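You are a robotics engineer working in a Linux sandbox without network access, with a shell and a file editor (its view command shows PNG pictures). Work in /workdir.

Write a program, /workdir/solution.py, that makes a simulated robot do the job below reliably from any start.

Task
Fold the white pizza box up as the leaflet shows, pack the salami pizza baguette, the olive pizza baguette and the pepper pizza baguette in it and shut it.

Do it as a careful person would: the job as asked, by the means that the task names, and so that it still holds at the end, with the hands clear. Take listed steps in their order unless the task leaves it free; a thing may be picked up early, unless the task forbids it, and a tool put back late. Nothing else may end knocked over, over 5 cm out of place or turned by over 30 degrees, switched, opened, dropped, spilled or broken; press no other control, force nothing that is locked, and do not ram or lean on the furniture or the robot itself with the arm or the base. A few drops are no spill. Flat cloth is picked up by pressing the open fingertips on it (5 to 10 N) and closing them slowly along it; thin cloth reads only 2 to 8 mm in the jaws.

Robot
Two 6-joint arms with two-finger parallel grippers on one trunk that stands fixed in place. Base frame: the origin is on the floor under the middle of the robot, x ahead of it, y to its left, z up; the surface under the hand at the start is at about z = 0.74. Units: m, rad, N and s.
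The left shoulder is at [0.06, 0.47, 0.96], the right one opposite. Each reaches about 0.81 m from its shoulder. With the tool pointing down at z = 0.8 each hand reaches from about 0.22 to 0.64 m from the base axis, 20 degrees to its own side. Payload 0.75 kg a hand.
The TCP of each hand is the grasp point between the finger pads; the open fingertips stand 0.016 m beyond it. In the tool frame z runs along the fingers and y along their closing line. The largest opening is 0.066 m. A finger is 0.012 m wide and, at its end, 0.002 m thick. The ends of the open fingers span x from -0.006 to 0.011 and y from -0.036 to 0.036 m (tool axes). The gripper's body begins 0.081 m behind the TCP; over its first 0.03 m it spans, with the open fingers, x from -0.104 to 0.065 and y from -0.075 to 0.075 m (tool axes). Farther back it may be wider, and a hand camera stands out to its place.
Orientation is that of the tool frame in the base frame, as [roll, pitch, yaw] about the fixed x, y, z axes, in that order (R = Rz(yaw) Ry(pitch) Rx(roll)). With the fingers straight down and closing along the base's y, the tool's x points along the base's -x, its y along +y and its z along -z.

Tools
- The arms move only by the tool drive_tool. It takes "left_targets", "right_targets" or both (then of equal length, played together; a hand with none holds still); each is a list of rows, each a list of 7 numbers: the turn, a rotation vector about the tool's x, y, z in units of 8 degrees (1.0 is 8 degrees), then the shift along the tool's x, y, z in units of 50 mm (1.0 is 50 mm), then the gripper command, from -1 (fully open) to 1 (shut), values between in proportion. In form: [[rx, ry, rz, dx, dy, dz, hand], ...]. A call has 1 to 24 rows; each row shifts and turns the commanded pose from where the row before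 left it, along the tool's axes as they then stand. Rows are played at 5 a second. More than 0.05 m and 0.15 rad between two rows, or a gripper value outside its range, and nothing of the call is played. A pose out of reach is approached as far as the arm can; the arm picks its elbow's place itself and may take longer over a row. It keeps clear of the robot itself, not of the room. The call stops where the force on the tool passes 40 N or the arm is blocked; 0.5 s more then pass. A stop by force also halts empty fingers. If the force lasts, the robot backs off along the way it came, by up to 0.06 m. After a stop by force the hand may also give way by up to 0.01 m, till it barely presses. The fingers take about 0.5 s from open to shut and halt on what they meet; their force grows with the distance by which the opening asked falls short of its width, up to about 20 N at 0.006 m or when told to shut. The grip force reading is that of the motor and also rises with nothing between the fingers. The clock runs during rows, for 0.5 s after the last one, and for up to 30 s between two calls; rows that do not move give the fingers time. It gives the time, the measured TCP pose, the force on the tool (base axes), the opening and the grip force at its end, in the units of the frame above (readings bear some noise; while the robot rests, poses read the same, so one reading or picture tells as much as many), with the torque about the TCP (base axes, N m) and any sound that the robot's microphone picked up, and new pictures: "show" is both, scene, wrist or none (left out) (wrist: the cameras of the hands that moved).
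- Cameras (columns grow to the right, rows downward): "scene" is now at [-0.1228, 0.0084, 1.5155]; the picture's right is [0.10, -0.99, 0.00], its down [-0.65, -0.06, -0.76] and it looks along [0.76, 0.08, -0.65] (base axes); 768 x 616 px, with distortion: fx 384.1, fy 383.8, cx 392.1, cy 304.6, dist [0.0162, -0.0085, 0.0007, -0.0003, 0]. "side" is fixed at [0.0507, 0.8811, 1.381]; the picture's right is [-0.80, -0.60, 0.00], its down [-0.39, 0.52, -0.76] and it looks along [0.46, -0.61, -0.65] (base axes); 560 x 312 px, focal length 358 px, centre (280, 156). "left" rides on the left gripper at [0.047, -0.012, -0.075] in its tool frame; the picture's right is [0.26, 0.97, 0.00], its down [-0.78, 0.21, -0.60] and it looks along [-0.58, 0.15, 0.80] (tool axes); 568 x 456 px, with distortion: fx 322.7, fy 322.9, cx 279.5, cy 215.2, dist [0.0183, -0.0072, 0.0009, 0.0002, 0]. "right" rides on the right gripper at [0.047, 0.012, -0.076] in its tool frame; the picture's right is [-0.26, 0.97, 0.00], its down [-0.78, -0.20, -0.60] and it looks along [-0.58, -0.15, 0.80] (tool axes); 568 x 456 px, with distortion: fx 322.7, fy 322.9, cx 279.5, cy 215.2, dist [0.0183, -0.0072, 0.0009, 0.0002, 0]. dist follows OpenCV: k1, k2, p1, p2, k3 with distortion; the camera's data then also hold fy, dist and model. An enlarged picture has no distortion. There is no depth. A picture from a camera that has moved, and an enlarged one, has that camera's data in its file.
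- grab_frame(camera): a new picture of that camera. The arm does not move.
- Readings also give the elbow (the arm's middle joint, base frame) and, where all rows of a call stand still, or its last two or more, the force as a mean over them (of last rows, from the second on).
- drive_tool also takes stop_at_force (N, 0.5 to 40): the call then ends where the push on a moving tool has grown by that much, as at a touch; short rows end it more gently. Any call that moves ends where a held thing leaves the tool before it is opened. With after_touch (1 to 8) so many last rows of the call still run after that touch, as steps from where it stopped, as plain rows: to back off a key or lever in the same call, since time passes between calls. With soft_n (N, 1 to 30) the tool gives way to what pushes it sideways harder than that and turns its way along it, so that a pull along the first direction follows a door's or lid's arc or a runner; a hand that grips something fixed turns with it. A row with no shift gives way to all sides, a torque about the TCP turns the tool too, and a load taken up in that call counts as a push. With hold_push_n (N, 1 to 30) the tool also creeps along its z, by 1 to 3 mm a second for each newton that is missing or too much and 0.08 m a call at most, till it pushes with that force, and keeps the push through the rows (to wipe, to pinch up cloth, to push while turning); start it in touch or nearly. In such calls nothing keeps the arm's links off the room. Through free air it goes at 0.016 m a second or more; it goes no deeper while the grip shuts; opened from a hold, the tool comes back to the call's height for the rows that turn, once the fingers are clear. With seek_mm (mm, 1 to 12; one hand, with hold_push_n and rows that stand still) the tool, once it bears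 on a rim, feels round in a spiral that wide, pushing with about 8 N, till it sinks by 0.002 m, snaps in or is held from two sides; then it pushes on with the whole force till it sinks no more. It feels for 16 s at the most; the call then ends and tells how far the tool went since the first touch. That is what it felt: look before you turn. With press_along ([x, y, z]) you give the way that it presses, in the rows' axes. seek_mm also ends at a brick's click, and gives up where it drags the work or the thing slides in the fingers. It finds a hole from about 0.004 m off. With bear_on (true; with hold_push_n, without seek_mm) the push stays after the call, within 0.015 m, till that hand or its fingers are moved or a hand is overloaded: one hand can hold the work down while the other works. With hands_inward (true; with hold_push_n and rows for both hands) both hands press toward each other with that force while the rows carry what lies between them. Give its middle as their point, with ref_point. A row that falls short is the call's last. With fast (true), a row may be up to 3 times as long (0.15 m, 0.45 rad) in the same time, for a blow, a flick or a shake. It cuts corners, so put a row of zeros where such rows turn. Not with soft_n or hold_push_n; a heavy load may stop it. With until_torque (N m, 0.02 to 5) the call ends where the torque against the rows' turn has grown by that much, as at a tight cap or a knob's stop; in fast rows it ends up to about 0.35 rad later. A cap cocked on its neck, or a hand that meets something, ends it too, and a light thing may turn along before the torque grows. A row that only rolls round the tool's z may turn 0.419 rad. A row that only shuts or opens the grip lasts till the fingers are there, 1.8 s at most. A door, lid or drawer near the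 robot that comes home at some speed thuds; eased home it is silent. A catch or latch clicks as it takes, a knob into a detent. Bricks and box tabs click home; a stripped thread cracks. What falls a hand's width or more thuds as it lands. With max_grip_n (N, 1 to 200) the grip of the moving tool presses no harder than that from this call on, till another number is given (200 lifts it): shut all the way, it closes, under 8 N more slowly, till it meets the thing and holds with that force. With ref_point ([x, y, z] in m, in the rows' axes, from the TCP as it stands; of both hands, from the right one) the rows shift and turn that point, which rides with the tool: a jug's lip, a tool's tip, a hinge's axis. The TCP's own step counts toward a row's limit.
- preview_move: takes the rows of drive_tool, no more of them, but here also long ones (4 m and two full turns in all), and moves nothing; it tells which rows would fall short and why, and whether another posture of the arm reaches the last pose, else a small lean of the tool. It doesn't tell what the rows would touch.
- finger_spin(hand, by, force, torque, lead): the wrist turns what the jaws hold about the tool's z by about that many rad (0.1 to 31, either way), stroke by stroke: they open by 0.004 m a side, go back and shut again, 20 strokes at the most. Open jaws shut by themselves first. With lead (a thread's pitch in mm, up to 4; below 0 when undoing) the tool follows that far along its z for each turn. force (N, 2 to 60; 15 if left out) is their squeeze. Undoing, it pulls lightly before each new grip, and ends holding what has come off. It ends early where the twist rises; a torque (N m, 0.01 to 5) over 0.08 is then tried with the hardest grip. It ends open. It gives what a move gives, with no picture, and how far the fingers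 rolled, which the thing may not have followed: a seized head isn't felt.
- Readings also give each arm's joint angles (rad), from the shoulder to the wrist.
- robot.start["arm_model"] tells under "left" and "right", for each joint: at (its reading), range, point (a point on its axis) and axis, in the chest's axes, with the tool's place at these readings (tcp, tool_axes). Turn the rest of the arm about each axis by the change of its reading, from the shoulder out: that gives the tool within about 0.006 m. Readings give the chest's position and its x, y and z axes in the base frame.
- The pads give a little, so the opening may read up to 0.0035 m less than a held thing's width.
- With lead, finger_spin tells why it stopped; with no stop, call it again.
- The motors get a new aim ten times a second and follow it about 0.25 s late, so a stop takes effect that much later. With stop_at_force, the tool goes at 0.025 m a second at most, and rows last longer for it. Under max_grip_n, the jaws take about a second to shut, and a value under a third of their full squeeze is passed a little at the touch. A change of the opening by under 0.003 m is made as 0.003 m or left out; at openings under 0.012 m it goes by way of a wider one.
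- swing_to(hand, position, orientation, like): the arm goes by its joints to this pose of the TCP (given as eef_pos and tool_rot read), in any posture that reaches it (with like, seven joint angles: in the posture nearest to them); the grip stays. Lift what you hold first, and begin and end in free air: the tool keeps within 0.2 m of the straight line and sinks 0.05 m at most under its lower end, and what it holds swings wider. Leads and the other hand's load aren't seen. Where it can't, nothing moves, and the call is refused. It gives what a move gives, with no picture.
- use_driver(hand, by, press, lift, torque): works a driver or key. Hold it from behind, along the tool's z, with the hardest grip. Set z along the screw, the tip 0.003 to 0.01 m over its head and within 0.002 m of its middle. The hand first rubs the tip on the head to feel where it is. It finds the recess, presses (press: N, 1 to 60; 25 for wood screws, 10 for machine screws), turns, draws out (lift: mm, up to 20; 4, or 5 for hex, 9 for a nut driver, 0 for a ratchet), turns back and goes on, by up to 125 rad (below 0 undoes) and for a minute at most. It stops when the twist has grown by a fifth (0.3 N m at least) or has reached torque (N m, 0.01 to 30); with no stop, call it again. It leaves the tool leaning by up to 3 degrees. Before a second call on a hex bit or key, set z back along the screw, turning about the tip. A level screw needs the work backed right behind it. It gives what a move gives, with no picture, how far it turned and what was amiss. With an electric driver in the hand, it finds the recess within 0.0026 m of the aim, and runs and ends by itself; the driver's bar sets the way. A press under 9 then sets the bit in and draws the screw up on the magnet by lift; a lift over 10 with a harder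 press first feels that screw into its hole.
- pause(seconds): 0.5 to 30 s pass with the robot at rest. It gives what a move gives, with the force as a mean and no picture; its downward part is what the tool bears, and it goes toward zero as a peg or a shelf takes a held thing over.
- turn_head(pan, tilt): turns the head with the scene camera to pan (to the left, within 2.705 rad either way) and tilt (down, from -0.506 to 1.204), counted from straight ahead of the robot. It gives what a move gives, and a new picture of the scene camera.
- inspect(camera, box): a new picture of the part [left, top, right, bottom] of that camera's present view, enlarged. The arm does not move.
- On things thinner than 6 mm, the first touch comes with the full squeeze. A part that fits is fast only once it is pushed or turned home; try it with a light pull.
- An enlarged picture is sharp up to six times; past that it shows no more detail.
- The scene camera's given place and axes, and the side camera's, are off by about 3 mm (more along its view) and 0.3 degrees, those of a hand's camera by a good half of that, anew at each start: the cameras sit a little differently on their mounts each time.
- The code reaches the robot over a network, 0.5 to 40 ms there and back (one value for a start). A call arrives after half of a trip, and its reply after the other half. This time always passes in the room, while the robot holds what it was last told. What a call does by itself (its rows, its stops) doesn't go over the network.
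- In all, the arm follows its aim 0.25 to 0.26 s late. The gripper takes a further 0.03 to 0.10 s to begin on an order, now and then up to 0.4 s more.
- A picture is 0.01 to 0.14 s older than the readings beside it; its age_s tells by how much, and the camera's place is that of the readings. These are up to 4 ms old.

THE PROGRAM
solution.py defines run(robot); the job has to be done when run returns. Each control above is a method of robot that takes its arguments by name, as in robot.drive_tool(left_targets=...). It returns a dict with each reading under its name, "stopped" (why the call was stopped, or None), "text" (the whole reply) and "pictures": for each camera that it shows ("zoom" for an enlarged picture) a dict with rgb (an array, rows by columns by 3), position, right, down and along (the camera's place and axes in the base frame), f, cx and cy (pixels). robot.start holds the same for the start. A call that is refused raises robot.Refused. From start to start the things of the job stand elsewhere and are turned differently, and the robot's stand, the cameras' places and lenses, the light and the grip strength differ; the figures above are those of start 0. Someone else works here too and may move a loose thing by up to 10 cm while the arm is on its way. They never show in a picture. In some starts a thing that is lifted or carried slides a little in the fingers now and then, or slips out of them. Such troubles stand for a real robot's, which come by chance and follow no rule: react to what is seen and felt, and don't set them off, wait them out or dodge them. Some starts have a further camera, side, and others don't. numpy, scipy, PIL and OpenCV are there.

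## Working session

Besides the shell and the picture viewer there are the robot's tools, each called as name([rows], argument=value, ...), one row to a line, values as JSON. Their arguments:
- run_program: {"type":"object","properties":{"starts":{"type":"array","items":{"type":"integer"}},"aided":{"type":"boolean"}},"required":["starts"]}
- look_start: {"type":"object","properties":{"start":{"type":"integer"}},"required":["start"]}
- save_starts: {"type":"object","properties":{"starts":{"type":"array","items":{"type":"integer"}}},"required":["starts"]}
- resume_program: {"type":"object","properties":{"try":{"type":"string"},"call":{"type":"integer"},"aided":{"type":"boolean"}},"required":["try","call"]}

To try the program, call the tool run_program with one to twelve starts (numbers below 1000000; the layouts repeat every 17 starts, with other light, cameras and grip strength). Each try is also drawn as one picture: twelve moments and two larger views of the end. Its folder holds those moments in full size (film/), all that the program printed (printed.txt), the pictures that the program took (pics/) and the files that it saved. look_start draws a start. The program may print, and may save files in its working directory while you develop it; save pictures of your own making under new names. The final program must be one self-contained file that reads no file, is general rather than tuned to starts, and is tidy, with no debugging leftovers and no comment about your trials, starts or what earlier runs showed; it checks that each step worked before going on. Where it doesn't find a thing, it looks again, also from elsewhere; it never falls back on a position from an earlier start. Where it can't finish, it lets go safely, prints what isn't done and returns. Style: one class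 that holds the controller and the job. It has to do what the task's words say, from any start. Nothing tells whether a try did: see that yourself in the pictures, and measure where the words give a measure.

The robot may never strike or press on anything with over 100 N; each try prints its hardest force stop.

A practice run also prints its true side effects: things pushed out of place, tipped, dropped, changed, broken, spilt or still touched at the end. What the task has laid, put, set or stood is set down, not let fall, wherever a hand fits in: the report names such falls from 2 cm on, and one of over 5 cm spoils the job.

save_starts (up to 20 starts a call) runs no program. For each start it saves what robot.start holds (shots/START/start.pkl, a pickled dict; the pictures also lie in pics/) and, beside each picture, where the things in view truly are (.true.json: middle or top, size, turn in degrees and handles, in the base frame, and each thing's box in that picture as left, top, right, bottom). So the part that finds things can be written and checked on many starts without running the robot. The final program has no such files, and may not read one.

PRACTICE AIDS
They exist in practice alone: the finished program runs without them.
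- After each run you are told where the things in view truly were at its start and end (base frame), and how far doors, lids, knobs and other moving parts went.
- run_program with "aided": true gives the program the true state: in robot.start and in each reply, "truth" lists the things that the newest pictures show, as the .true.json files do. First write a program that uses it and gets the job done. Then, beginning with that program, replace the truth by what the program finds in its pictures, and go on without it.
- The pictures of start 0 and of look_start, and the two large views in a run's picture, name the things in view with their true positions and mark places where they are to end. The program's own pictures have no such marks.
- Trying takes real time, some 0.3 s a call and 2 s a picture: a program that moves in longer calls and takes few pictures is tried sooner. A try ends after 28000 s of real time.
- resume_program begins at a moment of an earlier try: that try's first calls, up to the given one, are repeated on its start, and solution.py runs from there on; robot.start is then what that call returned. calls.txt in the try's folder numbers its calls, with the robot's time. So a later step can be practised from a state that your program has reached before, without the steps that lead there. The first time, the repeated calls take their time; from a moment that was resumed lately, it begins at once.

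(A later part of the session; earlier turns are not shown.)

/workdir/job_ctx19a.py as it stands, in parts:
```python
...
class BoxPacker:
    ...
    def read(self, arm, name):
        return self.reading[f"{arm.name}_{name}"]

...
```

```bash
cd /workdir && sed -n 500,660p runs/087_start179/log.txt | cut -c1-230 | grep -v "^ *[0-9]* *[0-9]* *fit_" | head -110; ls runs/087_start179/pics | tail -75 | tr '\n' ' '
```

```text
 470  1295  == 11 pack the salami baguette
 470  1295  pack salami
 471  1295   LOOK ok 0.90 (0.2s) box [411. 164.] 1.8 err [1.8 3.3] -0.2 |NS 90/? FS 88/? NB 90/? FB 90/? NF 95/? FF 95/? FW 87/? WT 87/? IW 90/? BW 34/? LID 17/20 NW 86/87 FWi 87/86 FL 84/85 
 472  1295   FOOD salami [ 537. -115.] 92 err [3. 2.] 1 | pepper [ 377. -107.] 88 err [3. 1.] 1 | olive [ 457. -111.] 88 err [3. 1.] -1 | tray [ 458. -112.] 0
 472  1295   arrange
 472  1295    hold_box [378. 212.] 0.008
 472  1295     take right [-106.  -45.   28.] 0.027
 472  1295      approach right [-106.  -45.   28.]
 474  1305         . r 36 at [-104.7  -87.2   67.8] off [ 1.8 -2.   2.3] 0.5° w 28.7/27 F [-5. -8.  3.] 
 475  1305       LOOK ok 0.93 (0.2s) box [411. 164.] 1.8 err [1.6 3.2] 0.1 |NS 90/90 FS 88/89 NB 90/89 FB 90/? NF 95/90 FF 95/90 FW 87/89 WT 88/86 IW 90/93 BW 34/32 LID 17/? NW 86/? FWi 87/? FL 84/85 
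 476  1305       HAND right ok 0.72 (1.0s) tip moved [0.1 0.4 0.1] joints [-0.6 -0.2 -0.2  2.4  2.7  0.6] base [7.9 0.1 0.5]
 477  1307         . r 1 at [-105.1  -87.7   64.7] off [ 1.4 -2.5 -0.8] 0.2° w 28.7/27 F [ 1. -2.  2.] 
 478  1308         . r 5 at [-105.5  -45.9   28.6] off [ 1.  -0.9  0.6] 0.3° w 28.7/27 F [ -5. -11.   6.] 
 478  1308      pinch right
 479  1310         . r 5 at [-105.1  -44.9   28.6] off [1.4 0.1 0.6] 0.2° w 1.8/0 F [-3. -6.  5.] 
 480  1311       . r 1 at [-104.7  -42.9   29.1] off [1.8 2.1 4.1] 0.9° w 1.8/0 F [-1. -5.  6.] 
 481  1311     LOOK ok 0.90 (0.2s) box [413. 168.] 1.7 err [2.9 3.9] 0.1 |NS 89/90 FS 89/89 NB 91/89 FB 90/88 NF 95/90 FF 94/90 FW 86/89 WT 88/86 IW 90/93 BW 34/32 LID 17/? NW 86/? FWi 86/? FL 84/85 
 482  1312       . r 1 at [-109.1  -48.7   28.5] off [-0.6  0.4  0.5] 0.5° w 1.8/0 F [ 5. 10. -6.] 
 482  1312     carry [378. 212.]
 483  1314        . r 8 at [-142.    -2.8   27.6] off [ 1.3 -2.2 -0.4] 0.4° w 1.8/0 F [-3. -6.  5.] 
 484  1315       . r 1 at [-106.9  -50.1   27.7] off [ 1.6 -1.   2.7] 0.4° w 1.8/0 F [ -5. -10.   8.] 
 485  1315     LOOK ok 0.93 (0.2s) box [377. 210.] 0.2 err [2.5 4.6] -0.0 |NS 90/90 FS 89/89 NB 92/89 FB 90/88 NF 95/90 FF 94/90 FW 85/89 WT 88/86 IW 90/93 BW 35/32 LID 16/? NW 86/? FWi 86/? FL 85/85 
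 485  1315    release_box
 485  1315     let_go right
 486  1316        . r 3 at [-107.5  -46.5   27.9] off [0.4 0.1 2.9] 0.6° w 25.9/26 F [-2. -5.  5.] max_grip_n
 487  1318        . r 3 at [-104.9  -98.4   75.1] off [ 3.   3.1 -1. ] 0.2° w 25.9/26 F [ 4. 10. -6.] 
 489  1326       . r 37 at [ -68.5 -804.1  312.2] off [-0.4 -1.3 -0.9] 0.3° w 28.7/30 F [2. 0. 4.] 
 490  1326     LOOK ok 0.92 (0.2s) box [380. 208.] 1.9 err [1.7 3.6] -0.1 |NS 90/? FS 89/? NB 91/89 FB 90/88 NF 94/? FF 94/? FW 86/? WT 88/? IW 90/? BW 34/32 LID 17/19 NW 86/87 FWi 87/86 FL 84/85 
 490  1326    drag_tray [-68. 100.   0.]
 491  1326     FOOD salami [ 537. -115.] 92 err [3. 2.] 1 | pepper [ 377. -107.] 88 err [3. 1.] 1 | olive [ 457. -111.] 88 err [3. 1.] -1 | tray [ 457. -111.] 0
 493  1334       . r 29 at [  29.4 -316.    82.5] off [2.3 4.2 0.5] 0.5° w 58.8/60 F [-6. -7.  2.] 
 494  1334     SIGHT moved [-2.  2.  0.] -1
 494  1334     SIGHT moved [-3. -1.  0.] 2
 495  1336       . r 5 at [  27.7 -318.9   32.4] off [0.6 1.3 0.4] 0.3° w 58.8/60 F [3. 3. 3.] 
 496  1338       . r 4 at [  27.8 -318.7   19.3] off [0.7 1.5 7.3] 0.4° w 59.2/60 F [-7. -6. 14.] 
 496  1338     drag right [-68. 100.   0.] 9
 496  1338      press_down right 9
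 497  1338         . r 1 at [  28.  -318.3   17.5] off [0.9 1.9 7.5] 0.4° w 59.2/60 F [-4. -3. 14.] 
 498  1341         . r 10 at [  28.3 -318.1   17.4] off [1.2 2.1 7.4] 0.4° w 59.2/60 F [-4. -4. 12.] hold_push_n
 499  1345        . r 18 at [ -27.9 -222.6    3.7] off [ 9.7 -4.6 -6.3] 1.0° w 59.2/60 F [ -5. -16.  12.] hold_push_n
 500  1346        . r 2 at [ -35.4 -215.1    3.7] off [10.8 -3.7 -6.3] 1.0° w 59.2/60 F [ -1. -10.  10.] hold_push_n
 502  1348        . r 3 at [ -35.7 -214.    65.8] off [-0.1  1.3  1.9] 0.4° w 58.8/60 F [-1. -2. -5.] 
 504  1355       . r 29 at [ -92.6 -797.2  313.5] off [0.5 1.5 0.3] 0.3° w 58.8/60 F [ 9. -3.  3.] 
 505  1355     FOOD salami [495. -74.] 88 err [1. 2.] 1 | pepper [317. -50.] 84 err [1. 2.] -2 | olive [383. -54.] 84 err [-1.  2.] 1 | tray [416. -64.] -4
 506  1355   FOOD salami [495. -74.] 88 err [1. 2.] 1 | pepper [319. -50.] 84 err [3. 2.] -2 | olive [383. -54.] 84 err [-1.  2.] 1 | tray [417. -65.] -4
 506  1355  MISS the salami baguette is out of reach < pack
 506  1355  back_off
 506  1355   find_box
 508  1357    LOOK ok 0.89 (2.6s) box [380. 209.] 1.9 err [1.9 4.1] -0.1 |NS 89/? FS 89/? NB 92/89 FB 91/88 NF 93/? FF 94/? FW 86/? WT 88/? IW 90/? BW 35/32 LID 16/19 NW 84/87 FWi 90/86 FL 84/85 
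 509  1357    LOOK ok 0.87 (0.2s) box [379. 208.] 1.9 err [1.4 3.5] -0.1 |NS 90/? FS 88/? NB 90/89 FB 90/88 NF 94/? FF 94/? FW 86/? WT 87/? IW 90/? BW 35/32 LID 16/19 NW 86/87 FWi 87/86 FL 84/85 
 509  1357  pack salami
 510  1357   LOOK ok 0.87 (0.2s) box [379. 208.] 1.9 err [1.4 3.6] -0.1 |NS 90/? FS 88/? NB 90/89 FB 90/88 NF 95/? FF 94/? FW 86/? WT 88/? IW 90/? BW 35/32 LID 16/19 NW 86/87 FWi 87/86 FL 84/85 
 511  1357   FOOD salami [495. -75.] 88 err [1. 1.] 1 | pepper [317. -51.] 84 err [1. 1.] -2 | olive [383. -55.] 84 err [-1.  1.] 1 | tray [416. -66.] -4
 511  1357   arrange
 511  1357    hold_box [378. 217.] 0.008
 511  1357     take right [-106.  -45.   28.] 0.027
 511  1357      approach right [-106.  -45.   28.]
 513  1370         . r 37 at [-107.2  -82.5   65.9] off [-0.7  2.8  0.4] 0.3° w 25.9/27 F [-3. -6.  4.] 
 514  1370       LOOK ok 0.95 (0.2s) box [379. 208.] 1.9 err [1.8 3.4] -0.0 |NS 90/90 FS 88/89 NB 90/89 FB 90/? NF 95/90 FF 96/90 FW 87/89 WT 88/86 IW 90/93 BW 35/32 LID 16/? NW 86/? FWi 87/? FL 84/85 
 515  1370       HAND right FAIL 0.62 (1.1s) tip moved [0. 0. 0.] joints [-0.6 -0.2 -0.2  2.4  2.7  0.6] base [7.9 0.1 0.5]
 516  1372         . r 1 at [-107.1  -82.9   62.7] off [-0.6  2.3 -2.8] 0.3° w 25.9/27 F [0. 1. 2.] 
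 517  1374         . r 5 at [-104.6  -45.    27.1] off [ 1.9  0.  -0.9] 0.3° w 25.9/27 F [ -5. -11.   6.] 
 518  1375         . r 1 at [-105.8  -43.1   28.5] off [0.7 1.9 0.5] 0.6° w 25.9/27 F [ 4.  8. -4.] 
 519  1376         . r 1 at [-105.7  -44.5   27.1] off [ 0.8  0.5 -0.9] 0.5° w 25.9/27 F [ 3.  7. -5.] 
 519  1376      pinch right
 520  1377         . r 5 at [-107.5  -44.9   27.4] off [-1.   0.1 -0.6] 0.5° w 1.8/0 F [ 3.  6. -1.] 
 521  1378       . r 1 at [-105.7  -42.6   27.6] off [0.8 2.4 2.6] 0.5° w 1.8/0 F [ -5. -12.   9.] 
 522  1378     LOOK ok 0.93 (0.2s) box [379. 212.] 1.9 err [1.8 4.1] 0.0 |NS 90/90 FS 89/89 NB 91/89 FB 90/88 NF 95/90 FF 94/90 FW 85/89 WT 88/86 IW 90/93 BW 35/32 LID 15/? NW 86/? FWi 86/? FL 85/85 
 522  1378    release_box
 522  1378     let_go right
 523  1380        . r 3 at [-106.6  -44.4   27.6] off [-0.1  4.2  2.6] 0.8° w 25.5/26 F [-2. -6.  8.] max_grip_n
 524  1381        . r 3 at [-106.3 -102.1   73.8] off [ 0.2  1.4 -2.4] 0.3° w 25.9/26 F [ 5.  9. -6.] 
 526  1389       . r 36 at [ -94.7 -802.7  314.8] off [-1.1 -0.8  1.7] 0.4° w 28.7/30 F [ 0. -0.  2.] 
 527  1389     LOOK ok 0.93 (0.2s) box [384. 206.] 4.2 err [1.7 3.3] 0.2 |NS 90/? FS 88/? NB 90/89 FB 90/88 NF 94/? FF 95/? FW 87/? WT 88/? IW 90/? BW 35/32 LID 16/19 NW 86/87 FWi 87/86 FL 84/84 
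 527  1389    drag_tray [-45.  50.   0.]
 528  1389     FOOD salami [495. -75.] 88 err [1. 1.] 1 | pepper [317. -51.] 84 err [1. 1.] -2 | olive [383. -55.] 84 err [-1.  1.] 1 | tray [417. -65.] -4
 530  1397       . r 31 at [  14.5 -272.5   79.6] off [ 1.8  0.1 -2.4] 0.2° w 58.4/60 F [ -9. -12.   1.] 
 531  1397     SIGHT moved [2. 4. 0.] 0
 532  1399       . r 5 at [  13.4 -273.2   29.9] off [ 0.8 -0.7 -2.1] 0.2° w 58.4/60 F [4. 2. 5.] 
 533  1400       . r 1 at [  12.7 -272.1   31.7] off [ 0.1  0.5 -0.3] 0.1° w 58.4/60 F [-3. -4. -4.] 
 534  1401       . r 4 at [  12.2 -273.4    6.4] off [-0.5 -0.8 -5.6] 0.5° w 58.4/60 F [4. 3. 4.] 
 534  1401     drag right [-45.  50.   0.] 9
 534  1401      press_down right 9
 535  1402         . r 1 at [  12.  -273.3    4.9] off [-0.7 -0.7 -5.1] 0.5° w 58.4/60 F [3. 3. 6.] 
 536  1404         . r 10 at [  12.4 -272.8    4.7] off [-0.2 -0.2 -5.3] 0.4° w 60.5/60 F [-10. -12.  10.] hold_push_n
 537  1407        . r 10 at [ -20.5 -225.8    3.9] off [ 8.1 -6.4 -6.1] 0.5° w 61.2/60 F [ -5. -15.  12.] hold_push_n
 538  1408        . r 2 at [ -27.9 -219.2    3.9] off [ 9.  -5.9 -6.1] 0.8° w 60.5/60 F [ -2. -13.  10.] hold_push_n
 540  1410        . r 3 at [ -27.4 -220.    67.4] off [ 0.6 -0.7  3.3] 0.3° w 60.9/60 F [-3. -3. -5.] 
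 542  1418       . r 33 at [-132.1 -792.   313.9] off [-1.9 -0.3  0.8] 0.2° w 60.9/60 F [2. 1. 2.] 
 543  1418     FOOD salami [455. -22.] 88 err [2. 1.] -2 | pepper [277.  -6.] 88 err [3. 1.] 0 | olive [337.  -6.] 88 err [-2.  1.] 2 | tray [376. -15.] -2
 544  1418   FOOD salami [455. -21.] 88 err [2. 2.] -2 | pepper [277.  -5.] 88 err [3. 2.] 0 | olive [337.  -5.] 88 err [-2.  2.] 2 | tray [377. -16.] -2
 544  1418   grasp_baguette left [455. -21. 740.] 26
 546  1426      . l 28 at [  53.3 -230.4   86.5] off [-0.4  1.5 -2.3] 0.2° w 65.1/66 F [-11.  10.   2.] 
 547  1426    SIGHT moved [2. 1. 0.] 1
 548  1428      . l 5 at [  54.6 -228.7   35.2] off [-1.2  2.4 -2.6] 0.2° w 65.1/66 F [ 2. -2.  2.] 
 549  1429      . l 1 at [  54.6 -227.8   32.9] off [-1.2  3.2 -4.8] 0.5° w 65.1/66 F [-11.  11.   2.] 
 550  1430      . l 1 at [  55.3 -230.    34.7] off [-0.6  1.  -3.1] 0.4° w 65.1/66 F [-5.  6.  2.] 
 551  1431      . l 1 at [  56.  -231.1   37.5] off [ 0.2 -0.1 -0.3] 0.3° w 65.1/66 F [ 8. -7. -6.] 
 552  1431    SIGHT moved [0. 1. 0.] 1
 553  1432      . l 5 at [  53.  -229.3    8.1] off [-2.8  1.7 -3.7] 0.5° w 65.1/66 F [-10.   9.   4.] 
 554  1436      . l 8 at [  54.5 -230.9    7.7] off [-1.4  0.1 -4. ] 0.3° w 49.7/0 F [-1.  2.  4.] max_grip_n
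 555  1437      . l 5 at [  55.3 -230.3   11.1] off [-0.5  0.7 -3.7] 0.7° w 49.7/0 F [-0. -0. -7.] 
 556  1440      text: stopped in row 6 (left hand): the held thing left the tool; the commanded pose is now the measured one ['stopped in row 6 (left hand): the held thing left the tool; the commanded pose is now the measured one'
 556  1440      . l 7 at [  54.4 -230.7   76.3] off [0. 0. 0.] 0.0° w 31.1/0 F [ 3. -3.  1.] 
 556  1440  MISS the arm was stopped: stopped in row 6 (left hand): the held thing left the tool; the commanded pose is now the measured one < play < play < follow < shift < grasp_baguette < grasp_baguette < pack
 556  1440  back_off
 558  1442     . l 3 at [  52.6 -228.8   69.1] off [-1.   0.9 -2.5] 0.3° w 37.1/37 F [ 6. -6. -0.] max_grip_n
 559  1443     . l 6 at [  56.8 -198.6  133.7] off [-0.   1.2 -1.1] 0.2° w 37.1/37 F [10. -8. -2.] 
 561  1450     . l 26 at [-43.4 410.8 309.7] off [ 0.5  2.8 -0.3] 0.2° w 37.1/37 F [7. 4. 3.] 
 561  1450   find_box
656_left.png 658_left.json 658_left.png 666_zoom.json 666_zoom.png 671_scene.json 671_scene.png 672_zoom.json 672_zoom.png 673_zoom.json 673_zoom.png 674_zoom.json 674_zoom.png 675_zoom.json 675_zoom.png 678_left.json 678_left.png 688_zoom.json 688_zoom.png 690_zoom.json 690_zoom.png 700_zoom.json 700_zoom.png 701_zoom.json 701_zoom.png 703_zoom.json 703_zoom.png 704_zoom.json 704_zoom.png 707_zoom.json 707_zoom.png 708_left.json 708_left.png 723_left.json 723_left.png 728_left.json 728_left.png 735_zoom.json 735_zoom.png 737_zoom.json 737_zoom.png 747_zoom.json 747_zoom.png 748_zoom.json 748_zoom.png 750_zoom.json 750_zoom.png 754_right.json 754_right.png 766_zoom.json 766_zoom.png 770_zoom.json 770_zoom.png 771_right.json 771_right.png 776_zoom.json 776_zoom.png 781_zoom.json 781_zoom.png 784_zoom.json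 784_zoom.png 785_left.json 785_left.png 823_zoom.json 823_zoom.png 824_zoom.json 824_zoom.png 825_zoom.json 825_zoom.png 826_zoom.json 826_zoom.png 827_zoom.json 827_zoom.png 828_zoom.json 828_zoom.png 
```

```bash
cd /workdir && sed -n 540,680p runs/087_start173/log.txt | cut -c1-230 | head -110; cat montage.py | head -30
```

```text
 499  1291      . l 7 at [-102.9 -212.7   87.9] off [-0.   0.8 -3.9] 0.7° w 49.6/0 F [-1.  3. -6.] 
 499  1291   INJECT slip ['slip', 0, -0.12]
 500  1293     . l 8 at [ -36.  -120.2   88.1] off [-0.5 -0.2 -3.3] 0.3° w 49.6/0 F [ 10. -12.  -3.] 
 501  1294     . l 3 at [ -35.6 -120.    90.4] off [-0.2 -0.  -0.9] 0.4° w 59.5/60 F [  8. -10.  -3.] max_grip_n
 502  1296     . l 4 at [ -35.7 -119.8   90.7] off [-0.3  0.2 -0.6] 0.1° w 0.0/0 F [ 2. -4. -3.] 
 503  1296   INJECTED {'salami pizza baguette': ([-0.041, -0.152, 0.039], -126.0, 30), 'olive pizza baguette': ([-0.022, -0.233, 0.014], -98.0, 0), 'pepper pizza baguette': ([0.057, -0.249, 0.014], -99.0, 0)}
 503  1296  MISS the held thing left the tool < grasp_baguette < pack
 503  1296  back_off
 504  1297     . l 3 at [ -35.3 -119.6   90.8] off [ 0.2  0.4 -0.6] 0.3° w 18.1/18 F [ 6. -8. -2.] max_grip_n
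 505  1299     . l 6 at [-30.4 -87.9 154.7] off [2.  1.5 0.4] 0.5° w 18.1/18 F [  8. -10.  -1.] 
 507  1306     . l 29 at [-61.4 538.1 311.7] off [-0.7  1.7  1.8] 0.4° w 30.0/30 F [ 1. -0.  3.] 
 507  1306   find_box
 510  1307    LOOK ok 0.87 (2.8s) box [383.  81.] 2.2 err [-3.8  3.3] 0.2 |NS 88/? FS 90/? NB 92/? FB 91/? NF 95/? FF 95/? FW 86/? WT 88/? IW 89/? BW 33/? LID 20/21 NW 84/87 FWi 88/86 FL 83/85 
 511  1307    LOOK ok 0.85 (0.2s) box [383.  80.] 2.3 err [-4.4  2.3] 0.3 |NS 90/? FS 89/? NB 90/? FB 90/? NF 96/? FF 95/? FW 86/? WT 87/? IW 89/? BW 33/? LID 20/21 NW 86/87 FWi 86/86 FL 84/85 
 511  1307  pack salami
 512  1307   LOOK ok 0.85 (0.2s) box [383.  80.] 2.3 err [-4.3  2.3] 0.3 |NS 90/? FS 89/? NB 90/? FB 90/? NF 96/? FF 95/? FW 87/? WT 87/? IW 89/? BW 33/? LID 20/21 NW 86/87 FWi 86/86 FL 84/85 
 513  1307   FOOD pepper [ 445. -165.] 80 err [-4.  1.] -1 | olive [ 367. -153.] 84 err [-3.  0.] 2 | salami [363. -77.] 44 err [16. -4.] -10 | tray [ 366. -151.] -8
 513  1307   arrange
 513  1307    hold_box [378. 220.] 0.008
 513  1307     take right [-106.  -45.   28.] 0.027
 513  1307      approach right [-106.  -45.   28.]
 515  1320         . r 36 at [-106.1  -87.1   62.8] off [ 0.4 -1.8 -2.7] 0.3° w 25.8/27 F [-0. -2.  4.] 
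 516  1320       LOOK ok 0.92 (0.2s) box [383.  80.] 2.2 err [-4.1  2.4] 0.1 |NS 90/90 FS 89/89 NB 89/88 FB 89/88 NF 95/90 FF 96/90 FW 87/89 WT 87/87 IW 89/92 BW 32/31 LID 20/? NW 86/? FWi 86/? FL 84/? 
 517  1320       HAND right FAIL 0.59 (1.0s) tip moved [0. 0. 0.] joints [ 0.2  0.1 -0.1  0.4 -1.9  3.2] base [-8.3 -0.4 -0.3]
 518  1322         . r 1 at [-106.3  -87.2   62.4] off [ 0.2 -2.  -3.1] 0.4° w 25.8/27 F [-2. -2.  4.] 
 519  1324         . r 5 at [-104.9  -43.6   28.2] off [1.6 1.4 0.2] 0.4° w 25.8/27 F [-3. -8.  5.] 
 520  1324         . r 1 at [-105.8  -42.1   29.4] off [0.7 2.9 1.4] 0.4° w 25.8/27 F [ 4.  5. -4.] 
 521  1325         . r 1 at [-106.6  -43.6   28.2] off [-0.1  1.4  0.2] 0.5° w 25.8/27 F [ 4.  7. -4.] 
 521  1325      pinch right
 522  1327         . r 5 at [-106.3  -44.1   28.7] off [0.2 0.9 0.7] 0.2° w 1.7/0 F [ 4.  7. -0.] 
 523  1327       . r 1 at [-105.   -42.7   28.5] off [1.5 2.3 3.5] 0.5° w 1.7/0 F [-7. -9.  9.] 
 524  1327     LOOK ok 0.93 (0.2s) box [385.  81.] 1.9 err [-3.9  2.4] 0.3 |NS 90/90 FS 89/89 NB 90/88 FB 89/88 NF 95/90 FF 95/90 FW 87/89 WT 87/87 IW 89/92 BW 32/31 LID 20/? NW 86/? FWi 85/? FL 84/? 
 525  1328       . r 1 at [-107.3  -44.8   28.3] off [1.  1.9 0.3] 0.2° w 1.7/0 F [ 5.  7. -0.] 
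 525  1328     carry [378. 220.]
 526  1332        . r 18 at [-110.6   94.    28.8] off [ 1.4 -1.3  0.8] 0.5° w 1.7/0 F [ -5. -12.   8.] 
 527  1333       . r 1 at [-106.3  -46.    28.9] off [1.9 0.7 3.9] 0.6° w 1.7/0 F [ -5. -12.  10.] 
 528  1333     LOOK ok 0.92 (0.2s) box [379. 219.] -0.0 err [-4.2  3. ] 0.1 |NS 90/90 FS 89/89 NB 90/88 FB 90/88 NF 95/90 FF 95/90 FW 86/89 WT 87/87 IW 89/92 BW 33/31 LID 19/? NW 86/? FWi 85/? FL 85/85 
 528  1333    release_box
 528  1333     let_go right
 529  1335        . r 3 at [-110.2  -43.5   28.6] off [-0.8  2.5  3.6] 0.9° w 25.6/26 F [-2. -7.  8.] max_grip_n
 530  1336        . r 3 at [-109.4 -100.9   72.1] off [-0.4 -0.1 -4.1] 0.5° w 25.8/26 F [ 4. 11. -6.] 
 532  1344       . r 36 at [ -70.6 -823.4  311.4] off [-1.4 -0.   1.8] 0.3° w 28.9/30 F [0. 1. 3.] 
 533  1344     LOOK ok 0.85 (0.2s) box [383. 210.] 1.7 err [-5.3  2.6] -0.3 |NS 90/? FS 88/? NB 90/88 FB 90/? NF 95/? FF 95/? FW 87/? WT 87/? IW 89/? BW 33/31 LID 19/21 NW 86/87 FWi 86/86 FL 84/85 
 533  1344    drag_tray [ -8. 130.   0.]
 534  1344     FOOD salami [345. -73.] 40 err [ 1. -0.] -2 | pepper [ 445. -165.] 80 err [-4.  1.] -1 | olive [ 367. -153.] 80 err [-4.  1.] 0 | tray [ 367. -152.] -8
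 536  1352       . r 28 at [ -68.6 -352.    85.3] off [1.9 2.1 3.3] 0.8° w 61.0/60 F [-1. -2.  3.] 
 537  1352     SIGHT moved [-1.  3.  0.] 3
 537  1352     SIGHT moved [ -1. -10.   0.] -1
 538  1354       . r 5 at [ -70.3 -353.    32.8] off [0.3 1.1 0.8] 0.1° w 61.0/60 F [ 2. -0.  3.] 
 539  1355       . r 4 at [ -67.5 -349.8   23.2] off [ 3.1  4.3 11.2] 1.1° w 60.0/60 F [-2. -5. 20.] 
 539  1355     drag right [ -8. 130.   0.] 9
 539  1355      press_down right 9
 540  1356         . r 1 at [ -65.  -350.3   22.2] off [ 5.6  3.8 12.2] 1.4° w 60.4/60 F [ 0. -4. 16.] 
 541  1358         . r 10 at [ -69.4 -352.4    3.4] off [ 1.2  1.7 -6.6] 0.4° w 61.2/60 F [2. 1. 9.] hold_push_n
 542  1363        . r 19 at [ -69.4 -227.     3.3] off [ 5.1 -3.1 -6.7] 0.4° w 61.4/60 F [ -6. -16.  12.] hold_push_n
 543  1363        . r 1 at [ -70.1 -223.5    3.5] off [ 8.3 -4.3 -6.5] 0.4° w 61.6/60 F [ -3. -15.  11.] hold_push_n
 544  1364        . r 1 at [ -71.5 -221.7    3.4] off [10.1 -3.8 -6.6] 0.6° w 61.4/60 F [ 2. -6. 13.] hold_push_n
 546  1366        . r 3 at [ -69.5 -219.6   64.4] off [2. 2. 1.] 0.5° w 61.0/60 F [ 1. -1. -5.] 
 548  1373       . r 29 at [ -97.5 -811.1  308.4] off [ 0.3  1.2 -1.2] 0.2° w 61.0/60 F [ 8. -3.  2.] 
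 549  1373     FOOD salami [343.  60.] 20 err [-1. -1.] 1 | pepper [439. -44.] 80 err [-4.  0.] 1 | olive [363. -32.] 80 err [-3. -1.] 2 | tray [360. -28.] -8
 550  1373   FOOD salami [343.  60.] 20 err [-1. -1.] 1 | pepper [439. -44.] 80 err [-4.  0.] 1 | olive [363. -32.] 80 err [-3. -1.] 2 | tray [361. -29.] -8
 550  1373   grasp_baguette left [343.  60. 740.] 0
 552  1382      . l 31 at [ -44.2 -152.    87.1] off [ 0.4 -3.4  0.1] 0.5° w 65.2/66 F [-6.  8.  1.] 
 553  1382    SIGHT moved [5. 5. 0.] 0
 554  1384      . l 5 at [ -39.6 -146.1   42.3] off [-0.1 -2.3  6.3] 0.5° w 65.0/66 F [-4.  2. 11.] 
 555  1385      . l 1 at [ -38.8 -147.3   40.2] off [ 0.6 -3.5  4.2] 0.8° w 65.0/66 F [ 1. -5. 12.] 
 556  1386      . l 1 at [ -39.1 -146.    39.1] off [ 0.3 -2.2  3.1] 0.6° w 64.4/66 F [-2. -3. 14.] 
 557  1386      . l 1 at [ -38.9 -145.9   38.9] off [ 0.5 -2.1  2.9] 0.5° w 64.2/66 F [-3. -3. 16.] 
 558  1386    SIGHT moved [5. 2. 0.] 1
 559  1388      . l 5 at [ -37.7 -145.7   14.4] off [ 1.7 -1.9  4.4] 0.9° w 64.8/66 F [ 0. -4. 18.] 
 560  1389      . l 2 at [ -37.5 -144.2   11. ] off [ 1.9 -0.4  5.4] 0.8° w 64.8/66 F [-6.  4. 22.] 
 561  1392      . l 8 at [ -36.6 -146.5    8.1] off [ 2.8 -2.8  2.6] 1.3° w 47.3/0 F [ 1. -4. 17.] max_grip_n
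 562  1394      . l 5 at [ -38.5 -139.2    6.7] off [ 1.   4.5 -1.8] 0.4° w 46.2/0 F [ 5. -6.  1.] 
 563  1396      . l 7 at [ -37.4 -137.4   73.5] off [  2.    6.3 -12. ] 1.5° w 46.2/0 F [-1.  1. -7.] 
 564  1400     . l 20 at [48.9  5.4 77.8] off [ -2.1   5.4 -11.2] 1.2° w 46.2/0 F [ 8. -6. -4.] 
 565  1400   LOOK ok 0.81 (0.2s) box [382. 228.] -0.4 err [-5.1  2.3] 0.1 |NS 90/90 FS 88/89 NB 89/88 FB 89/88 NF 95/90 FF 96/90 FW 87/89 WT 87/87 IW 89/92 BW 33/31 LID 18/? NW 86/? FWi 85/86 FL 85/? 
 566  1401     . l 2 at [49.8  6.  77.6] off [ -1.2   6.  -11.4] 1.4° w 46.2/0 F [11. -6. -3.] 
 567  1401   LOOK ok 0.81 (0.2s) box [382. 228.] -0.4 err [-5.2  2.4] 0.1 |NS 90/90 FS 88/89 NB 89/88 FB 89/88 NF 95/90 FF 96/90 FW 87/89 WT 87/87 IW 89/92 BW 33/31 LID 18/? NW 86/? FWi 85/86 FL 85/? 
 568  1403     . l 5 at [47.7  7.3 26.1] off [ -3.3   7.3 -11.9] 1.5° w 46.2/0 F [ 2. -0.  2.] 
 569  1404     . l 1 at [47.3  6.8 26.2] off [ -3.7   6.8 -11.8] 1.6° w 46.2/0 F [-1.  1. -6.] 
 570  1405     . l 1 at [49.   1.4 35.2] off [-2.   1.4 -2.8] 0.5° w 46.2/0 F [-1.  2. -6.] 
 571  1405     . l 1 at [51.7 -0.6 37.5] off [ 0.7 -0.6 -0.5] 0.3° w 46.2/0 F [-2.  1. -7.] 
 572  1407     . l 6 at [51.5  0.  10.9] off [ 0.5  0.  -1.1] 0.2° w 46.2/0 F [ 3. -1.  1.] 
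 573  1408     . l 4 at [50.4 -0.3  9.8] off [-0.6 -0.3 -2.2] 0.5° w 58.1/58 F [-1.  0.  3.] max_grip_n
 574  1410     . l 7 at [52.1 -2.  88.7] off [ 1.1 -2.  -0.3] 0.2° w 58.1/58 F [-1.  1. -6.] 
 576  1417     . l 28 at [-82.9 386.2 309.7] off [ 0.9  1.2 -0.2] 0.5° w 58.1/58 F [-0. -0.  2.] 
 577  1417   LOOK ok 0.87 (0.2s) box [382. 228.] -0.4 err [-5.   2.1] 0.6 |NS 90/? FS 88/? NB 89/88 FB 89/88 NF 95/? FF 96/? FW 87/? WT 87/? IW 89/? BW 34/31 LID 18/21 NW 86/87 FWi 86/86 FL 85/85 
 579  1418  CHECKPOINT 12 call 579
 579  1418  == 12 pack the olive baguette
 579  1418  pack olive
 580  1418   LOOK ok 0.86 (0.2s) box [382. 228.] -0.4 err [-5.  2.] 0.6 |NS 90/? FS 88/? NB 89/88 FB 89/88 NF 95/? FF 95/? FW 87/? WT 87/? IW 89/? BW 34/31 LID 18/21 NW 86/87 FWi 86/86 FL 85/85 
 581  1418   FOOD salami [433. 235.] 88 err [-5.  2.] 0 | pepper [441. -43.] 80 err [-3.  1.] 1 | olive [351. -27.] 72 err [-10.   3.] 2 | tray [360. -28.] -8
 581  1418   grasp_baguette left [351. -27. 740.] 10
 583  1426      . l 28 at [ -28.9 -252.4   85.9] off [-0.2  3.2 -1.8] 0.5° w 64.0/66 F [-8. 12.  0.] 
 584  1426    SIGHT moved [8. 9. 0.] -3
 585  1428      . l 5 at [ -19.9 -244.3   33.5] off [ 0.9  2.2 -3.2] 0.4° w 64.0/66 F [ 2. -3.  4.] 
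 586  1429      . l 1 at [ -19.6 -244.    33.7] off [ 1.2  2.5 -3. ] 0.2° w 64.0/66 F [-1.  0. -4.] 
 587  1430      . l 1 at [ -20.2 -245.5   35.9] off [ 0.5  1.  -0.8] 0.3° w 64.0/66 F [-2.  3. -4.] 
 588  1430    SIGHT moved [1. 3. 0.] 2
 589  1432      . l 5 at [ -22.8 -245.3    6.3] off [-2.   1.2 -4.4] 0.5° w 64.0/66 F [ 3. -3.  3.] 
 590  1435      . l 8 at [ -22.2 -244.8    6.1] off [-1.5  1.7 -4.6] 0.5° w 46.0/0 F [-3.  6.  5.] max_grip_n
 591  1436      . l 5 at [ -23.6 -244.5    9.9] off [-2.8  2.  -3.8] 0.9° w 44.8/0 F [  9. -12.  -6.] 
 592  1439      text: stopped in row 7 (left hand): the held thing left the tool; the commanded pose is now the measured one ['stopped in row 7 (left hand): the held thing left the tool; the commanded pose is now the measured one'
 592  1439      . l 7 at [ -21.6 -244.3   90.6] off [0. 0. 0.] 0.0° w 29.8/0 F [-1.  1. -0.] 
 592  1439  MISS the arm was stopped: stopped in row 7 (left hand): the held thing left the tool; the commanded pose is now the measured one < play < play < follow < shift < grasp_baguette < grasp_baguette < pack
 592  1439  back_off
 594  1441     . l 3 at [ -21.9 -243.6   84.9] off [ 0.4 -0.1 -1.6] 0.1° w 35.9/36 F [ 1. -2. -0.] max_grip_n
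 595  1442     . l 6 at [ -17.1 -233.2  157.3] off [ 0.5 -0.3  1.7] 0.5° w 35.9/36 F [-2.  1. -6.] 
 597  1449     . l 27 at [-83.7 385.4 314. ] off [0.  0.3 4.2] 0.1° w 35.9/36 F [7. 4. 3.] 
 597  1449   find_box
import sys, cv2, numpy as np
def montage(files, out, cols, scale=1.0, crop=None):
    ims=[]
    for f in files:
        im=cv2.imread(f)
        if crop: im=im[crop[1]:crop[3],crop[0]:crop[2]]
        im=cv2.resize(im,None,fx=scale,fy=scale,interpolation=cv2.INTER_AREA if scale<1 else cv2.INTER_CUBIC)
        cv2.putText(im,'/'.join(f.split('/')[-3:])[-34:],(4,14),0,0.45,(0,255,255),1)
        ims.append(im)
    h=max(i.shape[0] for i in ims); w=max(i.shape[1] for i in ims)
    rows=(len(ims)+cols-1)//cols
    M=np.zeros((rows*h,cols*w,3),np.uint8)
    for k,i in enumerate(ims):
        M[k//cols*h:k//cols*h+i.shape[0],k%cols*w:k%cols*w+i.shape[1]]=i
    cv2.imwrite(out,M)
if __name__=='__main__':
    montage(sys.argv[4:],sys.argv[1],int(sys.argv[2]),float(sys.argv[3]))
```

```bash
cd /workdir && grep -n "" runs/087_start179/calls.txt | sed -n 488,508p | cut -c1-200; ls runs/087_start179/pics/*.png | awk -F/ '{print $NF}' | awk -F_ '$1>=505 && $1<=600' | tr '\n' ' '; cat wrap.py | cut -c1-200 | head -120
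```

```text
488:488 1323.0 s drive_tool
489:489 1326.2 s drive_tool
490:490 1326.2 s inspect
491:491 1326.5 s inspect
492:492 1332.9 s drive_tool
493:493 1334.4 s drive_tool
494:494 1334.4 s grab_frame
495:495 1336.3 s drive_tool
496:496 1337.6 s drive_tool
497:497 1338.3 s drive_tool
498:498 1340.9 s drive_tool
499:499 1345.0 s drive_tool
500:500 1346.0 s drive_tool
501:501 1346.7 s swing_to
502:502 1348.0 s drive_tool
503:503 1353.4 s drive_tool
504:504 1354.9 s drive_tool
505:505 1355.0 s inspect
506:506 1355.5 s inspect
507:507 1357.1 s turn_head
508:508 1357.1 s inspect
519_zoom.png 520_zoom.png 527_zoom.png 529_zoom.png 530_zoom.png 533_zoom.png 534_right.png 539_zoom.png 543_zoom.png 548_zoom.png 549_zoom.png 552_right.png 563_zoom.png 564_zoom.png 565_scene.png 566_zoom.png 567_zoom.png 568_zoom.png 569_zoom.png 572_zoom.png 573_right.png 580_zoom.png 585_zoom.png 586_zoom.png 589_right.png """dev wrapper round job.py: logs against the truth, checkpoints for resume_program"""
import json,glob,pickle,traceback,time,os
from job import *
import job,boxm
np.set_printoptions(precision=1,suppress=True,linewidth=190)
CFG=json.load(open('/workdir/dev.json'))
TN=lambda h:'white pizza box '+h.replace('near wing','left lid wing').replace('far wing','right lid wing').replace('near','left').replace('far','right').replace('flap','lid flap')
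SH=dict(zip(HINGE,'NS FS NB FB NF FF FW WT IW BW LID NW FWi FL'.split()))
TRACE='''drag survey drag_blank raise_side roll_wall tip_blank crease_wall lower_lid take restore_blank fold_back_ear fold_front_ear fold_ears raise_front lock_front hold_box release_box raise_lid
fold_wing fold_flap arrange make_room fetch_box drag_tray grasp_baguette pack shut_lid push_lid back_off approach pinch carry crease let_go press_down park regain find_box'''.split()
def short(a):
    if isinstance(a,SimpleNamespace): return getattr(a,'name','view')
    if isinstance(a,(str,int)): return str(a)
    if isinstance(a,float): return '%.3g'%a
    if isinstance(a,tuple) and len(a)==3 and isinstance(a[0],np.ndarray): return str((a[0]*1000).round())
    if isinstance(a,(tuple,np.ndarray)) and len(a) in(2,3) and np.isscalar(a[0]): return str((np.array(a)*1000).round())
    return ''
class Dev(BoxPacker):
    def __init__(s,robot):
        s.f=open('log.txt','w');s.n=0;s.T={};s.depth=0;s.rec=[];s.first=0;s.adepth=0
        super().__init__(robot);s.see(robot.start) if 0 else s.note(robot.start)
    def log(s,*a): print('%4d %5.0f'%(s.n,s.reading['time_s']),' '*s.depth,*a,file=s.f,flush=True)
    def note(s,r):
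        if r.get('truth'):
            s.now={t['name']:t for t in r['truth']};s.T.update(s.now)
    def call(s,control,**k):
        s.n+=1
        try: r=super().call(control,**k)
        except RuntimeError: s.n-=CFG.get('refused_uncounted',0);raise
        s.note(r)
        extra=[l for l in r['text'].split('\n') if l and not l.startswith(('left_','right_','time_s','chest','head pan','left joints','right joints','stops so'))]
        if control in('drive_tool','swing_to') and (extra or r.get('stopped')): s.log('  text:',r.get('stopped'),str(extra)[:300])
        return r
    def play(s,arms,courses,*a,**k):
        try: return super().play(arms,courses,*a,**k)
        finally:
            for arm in arms:
                p,R,_=s.hand(arm,s.joints(arm));P,Q,w=s.hand(arm)
                s.rec.append(dict(kind='lag',n=s.n,arm=arm.name,aim=arm.aim.copy(),sent=arm.sent.copy(),way=arm.way.copy(),q=s.joints(arm),by=[f.name for f in traceback.extract_stack()][-8:-1],adrift=
                s.log('  .',arm.name[0],'%d'%len(courses[0]),'at',(p*1000).round(1),'off',((p-P)*1000).round(1),'%.1f°'%np.degrees(np.linalg.norm(rotvec(R.T@Q))),'w %.1f/%.0f'%(s.width(arm)*1000,w*100
            if CFG.get('film') and any(f.name in CFG['film'] for f in traceback.extract_stack()) and traceback.extract_stack()[-2].name!='travel':
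                s.call('inspect',camera='scene',box=s.dbox());s.log('   film',s.truth_line())
    def dbox(s):
        sc=s.scene;cam=np.array(sc['position']),np.array([sc['right'],sc['down'],sc['along']]).T
        px=project(sc,cam,s.card_points());return np.clip([px.min(0)-25,px.max(0)+25],0,(768,616)).astype(int).ravel().tolist()
    def true_state(s):
        if 'white pizza box' not in getattr(s,'now',{}): return None
        c,B=boxm.true_box(s.now);return np.r_[c,np.radians(heading(B[:,0]))],{h:s.now[TN(h)]['now'] for h in HINGE if TN(h) in s.now}
    def truth_line(s):
        t=s.true_state()
        if not t: return ''
        return 'true box %s %.1f '%((t[0][:2]*1000).round(),np.degrees(t[0][3]))+' '.join('%s%.*f'%(SH[h],int(SH[h] in('FW','WT','IW')),a) for h,a in t[1].items() if abs(a)>2)
    def refine(s,*a):
        r=super().refine(*a);s.share=r[2];return r
    def keep(s,kind,view,*args):
        s.rec.append(dict(kind=kind,n=s.n,thumb=view.picture['rgb'][::40,::40].copy(),pic={k:v for k,v in view.picture.items() if k!='rgb'},arm=view.arm and view.arm.name,reading={k:v for k,v in s.rea
    def fit_box(s,view,*a):
        if s.T:
            for h in sorted(s.unseen) if len(s.unseen)<9 else []:
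                if TN(h) not in s.now:
                    now=s.now;sc=s.scene;cam=np.array(sc['position']),np.array([sc['right'],sc['down'],sc['along']]).T
                    px=project(sc,cam,s.card_points()[CARD_PANEL==NAMES.index(h)].mean(0));s.call('inspect',camera='scene',box=np.clip([px-28,px+28],0,(768,616)).astype(int).ravel().tolist());s.now={*
        s.keep('box',view,*a);t0=time.process_time();before=s.state[BOX].copy();ok=super().fit_box(view,*a);t=s.true_state();A=s.angles();bad=False
        line='LOOK %s %.2f (%.1fs) box %s %.1f'%('ok' if ok else 'FAIL',s.share,time.process_time()-t0,(s.state[BOX[:2]]*1000).round(),np.degrees(s.state[BOX[3]]))
        if t:
            e=s.state[BOX]-t[0];line+=' err %s %.1f |'%((e[:2]*1000).round(1),np.degrees(e[3]))
            line+=' '.join('%s %.0f/%s%s'%(SH[h],A[h],'%.0f'%t[1][h] if h in t[1] else '?','!!' if abs(A[h]-t[1].get(h,A[h]))>7 else '') for h in HINGE if abs(A[h])>3 or abs(t[1].get(h,0))>3)
            if CFG.get('oracle') and (ok or a[0]>0.03):
                for h,v in t[1].items():
                    if abs(A[h]-v)>7: s.state[HINGE[h]]=s.resting[HINGE[h]-ANGLES[0]]=np.radians(v)
                if np.hypot(*e[:2])>0.006 or abs(e[3])>0.03: s.state[BOX]=t[0];line+=' BOX!!'
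                ok=True
        else: line+=' |'+' '.join('%s %.0f'%(SH[h],A[h]) for h in HINGE if abs(A[h])>3)
        s.log(line,'unseen %s'%[SH[h] for h in s.unseen] if s.unseen else '');return ok
    def fit_hand(s,view):
        s.keep('hand',view);t0=time.process_time();q=s.joints(view.arm);p=s.hand(view.arm,q)[0];ok=super().fit_hand(view)
        s.log('HAND %s %s %.2f (%.1fs) tip moved %s'%(view.arm.name,'ok' if ok else 'FAIL',s.share,time.process_time()-t0,((s.hand(view.arm,q)[0]-p)*1000).round(1)),'joints',np.degrees(s.state[ARM[vie
    def make_view(s,*a): s.view=super().make_view(*a);return s.view
    def measure_table(s,view): s.keep('table',view);super().measure_table(view);s.log('TABLE edge %.3f free %s'%(s.edge,np.round(s.free,3).tolist()))
    def find_food(s):
        food=super().find_food();s.keep('food',s.view,s.free,s.tray);out=[]
        for k,v in [*food.items(),('tray',s.tray)]:
            t=getattr(s,'now',{}).get('baking tray' if k=='tray' else k+' pizza baguette')
            if v: out.append('%s %s %.0f'%(k,(v[0][:2]*1000).round(),v[1])+(' err %s %.0f'%(((v[0][:2]-t['centre'][:2])*1000).round(),(v[1]-t['yaw']+45)%90-45) if t else ''))
        s.log('FOOD',' | '.join(out));return food
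    def sight_baguette(s,view,p,y,*a):
        s.keep('sight',view,p,y);r=super().sight_baguette(view,p,y,*a);s.log('SIGHT moved',((r[0]-p)*1000).round(1),r[1]-y);return r
    def attempt(s,aim,done,step):
        names=[p[0] for p in s.plan()];top=s.adepth==0;k=names.index(aim) if top else -1
        if top and k<s.first: return
        if top and k>CFG.get('until',99): raise SystemExit
        if top and k>s.first: s.checkpoint(k)
        s.adepth+=1;s.log('==' if top else '--',k,aim)
        def logged():
            try: step()
            except RuntimeError as e: s.log('MISS',e,'<',' < '.join(f.name for f in traceback.extract_tb(e.__traceback__)[::-1] if f.name not in('traced','logged','<lambda>')));raise
        try: super().attempt(aim,done,logged)
        finally: s.adepth-=1
    def back_off(s):
        s.misses=getattr(s,'misses',0)+1
        if s.misses>CFG.get('misses',99):
            s.call('inspect',camera='scene',box=s.dbox());s.log('   film',s.truth_line());raise SystemExit
        super().back_off()
    def checkpoint(s,k):
        s.call('pause',seconds=0.5);r=s.reading
        d={n:v for n,v in s.__dict__.items() if n not in('robot','f','reading','rec','view','misses')};d['first']=k
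        pickle.dump(d,open('ck_%.1f_%.4f_%.4f.pkl'%(r['time_s'],r['left_eef_pos'][0],r['right_eef_pos'][1]),'wb'));s.log('CHECKPOINT',k,'call',s.n)
    def raise_front(s):
        if s.__dict__.pop('raised',0): return
        super().raise_front();s.raised=1;s.checkpoint(5);del s.raised
    def resume(s):
        r=s.reading;key=lambda f:(lambda t,a,b:abs(t-r['time_s'])/3+abs(a-r['left_eef_pos'][0])*300+abs(b-r['right_eef_pos'][1])*300)(*map(float,f.split('ck_')[1][:-4].split('_')))
        f=min(glob.glob('/workdir/runs/*/ck_*.pkl'),key=key);s.__dict__.update(pickle.load(open(f,'rb')));s.log('resume',f,key(f))
def tracer(name):
    def traced(s,*a,**k):
        s.log(name,*[x for x in map(short,a) if x]);s.depth+=1
        try: return getattr(base,name)(s,*a,**k)
        finally: s.depth-=1
    return traced
base=Dev
```

```bash
cd /workdir && P=runs/087_start179/pics; python3 montage.py m1.png 3 0.7 $P/549_zoom.png $P/552_right.png $P/563_zoom.png $P/586_zoom.png $P/589_right.png $(ls $P/*_zoom.png | awk -F/ '$NF>"600"' | head -1); python3 -c "
import cv2;print(cv2.imread('m1.png').shape)"
```

```text
(860, 1614, 3)
```

View /workdir/m1.png

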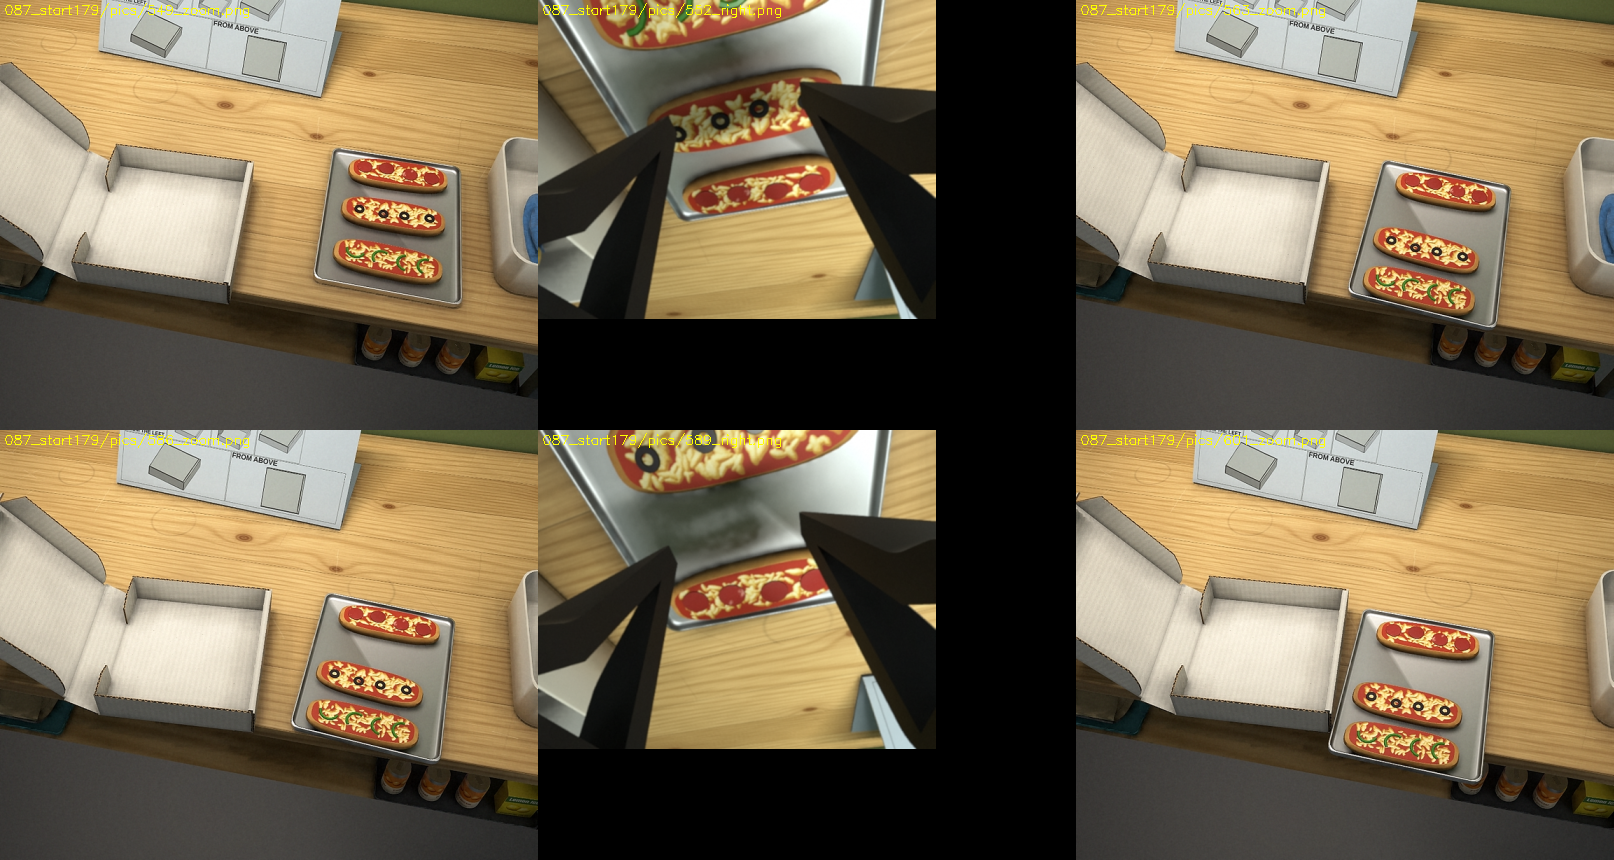

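```bash
cd /workdir && cat > /tmp/dr.py <<'E'
import glob,re
rows=[]
for f in sorted(glob.glob('/workdir/runs/0[678]*/log.txt')):
    L=open(f).read().split('\n')
    for i,l in enumerate(L):
        if re.search(r' drag (left|right) .* 9$',l):
            j=max(k for k in range(i) if 'drag_tray' in L[k])
            sights=[x.split('moved')[1] for x in L[j:i] if 'SIGHT' in x]
            m=re.search(r'\. (\w) \d+ at \[(.*?)\] off \[(.*?)\].*F \[(.*?)\]',L[i-1])
            m2=re.search(r'\. (\w) \d+ at \[(.*?)\] off \[(.*?)\].*F \[(.*?)\]',L[i+3])
            if not m or not m2: continue
            first=sum('drag_tray' in x for x in L[:i])
            rows.append((f.split('/')[3],first,m[1],[float(x) for x in m[3].split()],float(m[4].split()[2]),float(m2[2].split()[2]),sights))
print(len(rows))
import numpy as np
z=np.array([r[3][2] for r in rows]);print(np.percentile(z,[0,5,25,50,75,95,100]))
for r in rows:
    if r[3][2]>0.5 or r[5]>7: print(r)
S=[[float(x) for x in s.split('[')[1].split(']')[0].split()][0] for r in rows for s in r[6]]
print(len(S),np.percentile(S,[0,5,25,50,75,95,100]))
E
python3 /tmp/dr.py
```

```text
144
[-7.8   -6.7   -4.55  -2.6   -1.2    0.725 11.2  ]
('067_start49', 2, 'r', [-0.4, -0.3, -1.6], 3.0, 8.5, [])
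('067_start52', 1, 'r', [0.1, 0.5, 1.4], 3.0, 3.5, [' [-2. -2.  0.] 0', ' [-2. -2.  0.] -1'])
('075_start66', 2, 'r', [1.4, -0.1, -1.1], 3.0, 7.4, [])
('077_start74', 2, 'r', [-0.6, 0.6, 2.1], 2.0, 3.8, [])
('077_start85', 2, 'r', [-0.7, -1.3, -0.7], 2.0, 7.3, [])
('078_start100', 3, 'l', [2.0, -2.1, 2.5], 4.0, 9.4, [])
('078_start100', 5, 'l', [-1.4, 1.1, -2.4], 3.0, 9.0, [])
('078_start100', 7, 'l', [2.5, -2.9, 3.6], 3.0, 9.0, [])
('078_start100', 9, 'l', [-0.5, 1.0, -2.3], 5.0, 9.0, [])
('078_start100', 11, 'l', [-0.8, 1.2, -2.5], 6.0, 9.1, [])
('078_start100', 13, 'l', [-0.7, -0.4, -0.9], 3.0, 9.0, [])
('078_start90', 2, 'r', [0.2, -1.0, -4.7], 4.0, 7.2, [])
('085_start155', 1, 'r', [-2.4, -3.3, -4.1], 3.0, 7.2, [' [-1.  0.  0.] -2', ' [-2.  3.  0.] 1'])
('085_start155', 2, 'r', [1.2, -1.8, -4.3], 4.0, 7.5, [' [0. 3. 0.] -1', ' [-1.  0.  0.] -2'])
('085_start155', 3, 'r', [-1.3, -0.9, -1.6], 3.0, 7.5, [' [-1.  4.  0.] -2', ' [0. 1. 0.] 1'])
('085_start155', 4, 'r', [-1.0, -1.8, -2.7], 4.0, 7.4, [])
('085_start500003', 2, 'r', [0.2, 1.5, 0.8], 4.0, 3.7, [])
('087_start170', 2, 'r', [1.3, -0.6, 1.5], 4.0, 5.5, [])
('087_start170', 3, 'r', [-0.9, -3.5, -3.6], 6.0, 7.7, [])
('087_start173', 2, 'r', [3.1, 4.3, 11.2], 20.0, 3.4, [' [-1.  3.  0.] 3', ' [ -1. -10.   0.] -1'])
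('087_start179', 1, 'r', [0.7, 1.5, 7.3], 14.0, 17.4, [' [-2.  2.  0.] -1', ' [-3. -1.  0.] 2'])
145 [-7.  -4.8 -3.  -1.   0.   4.   5. ]
```

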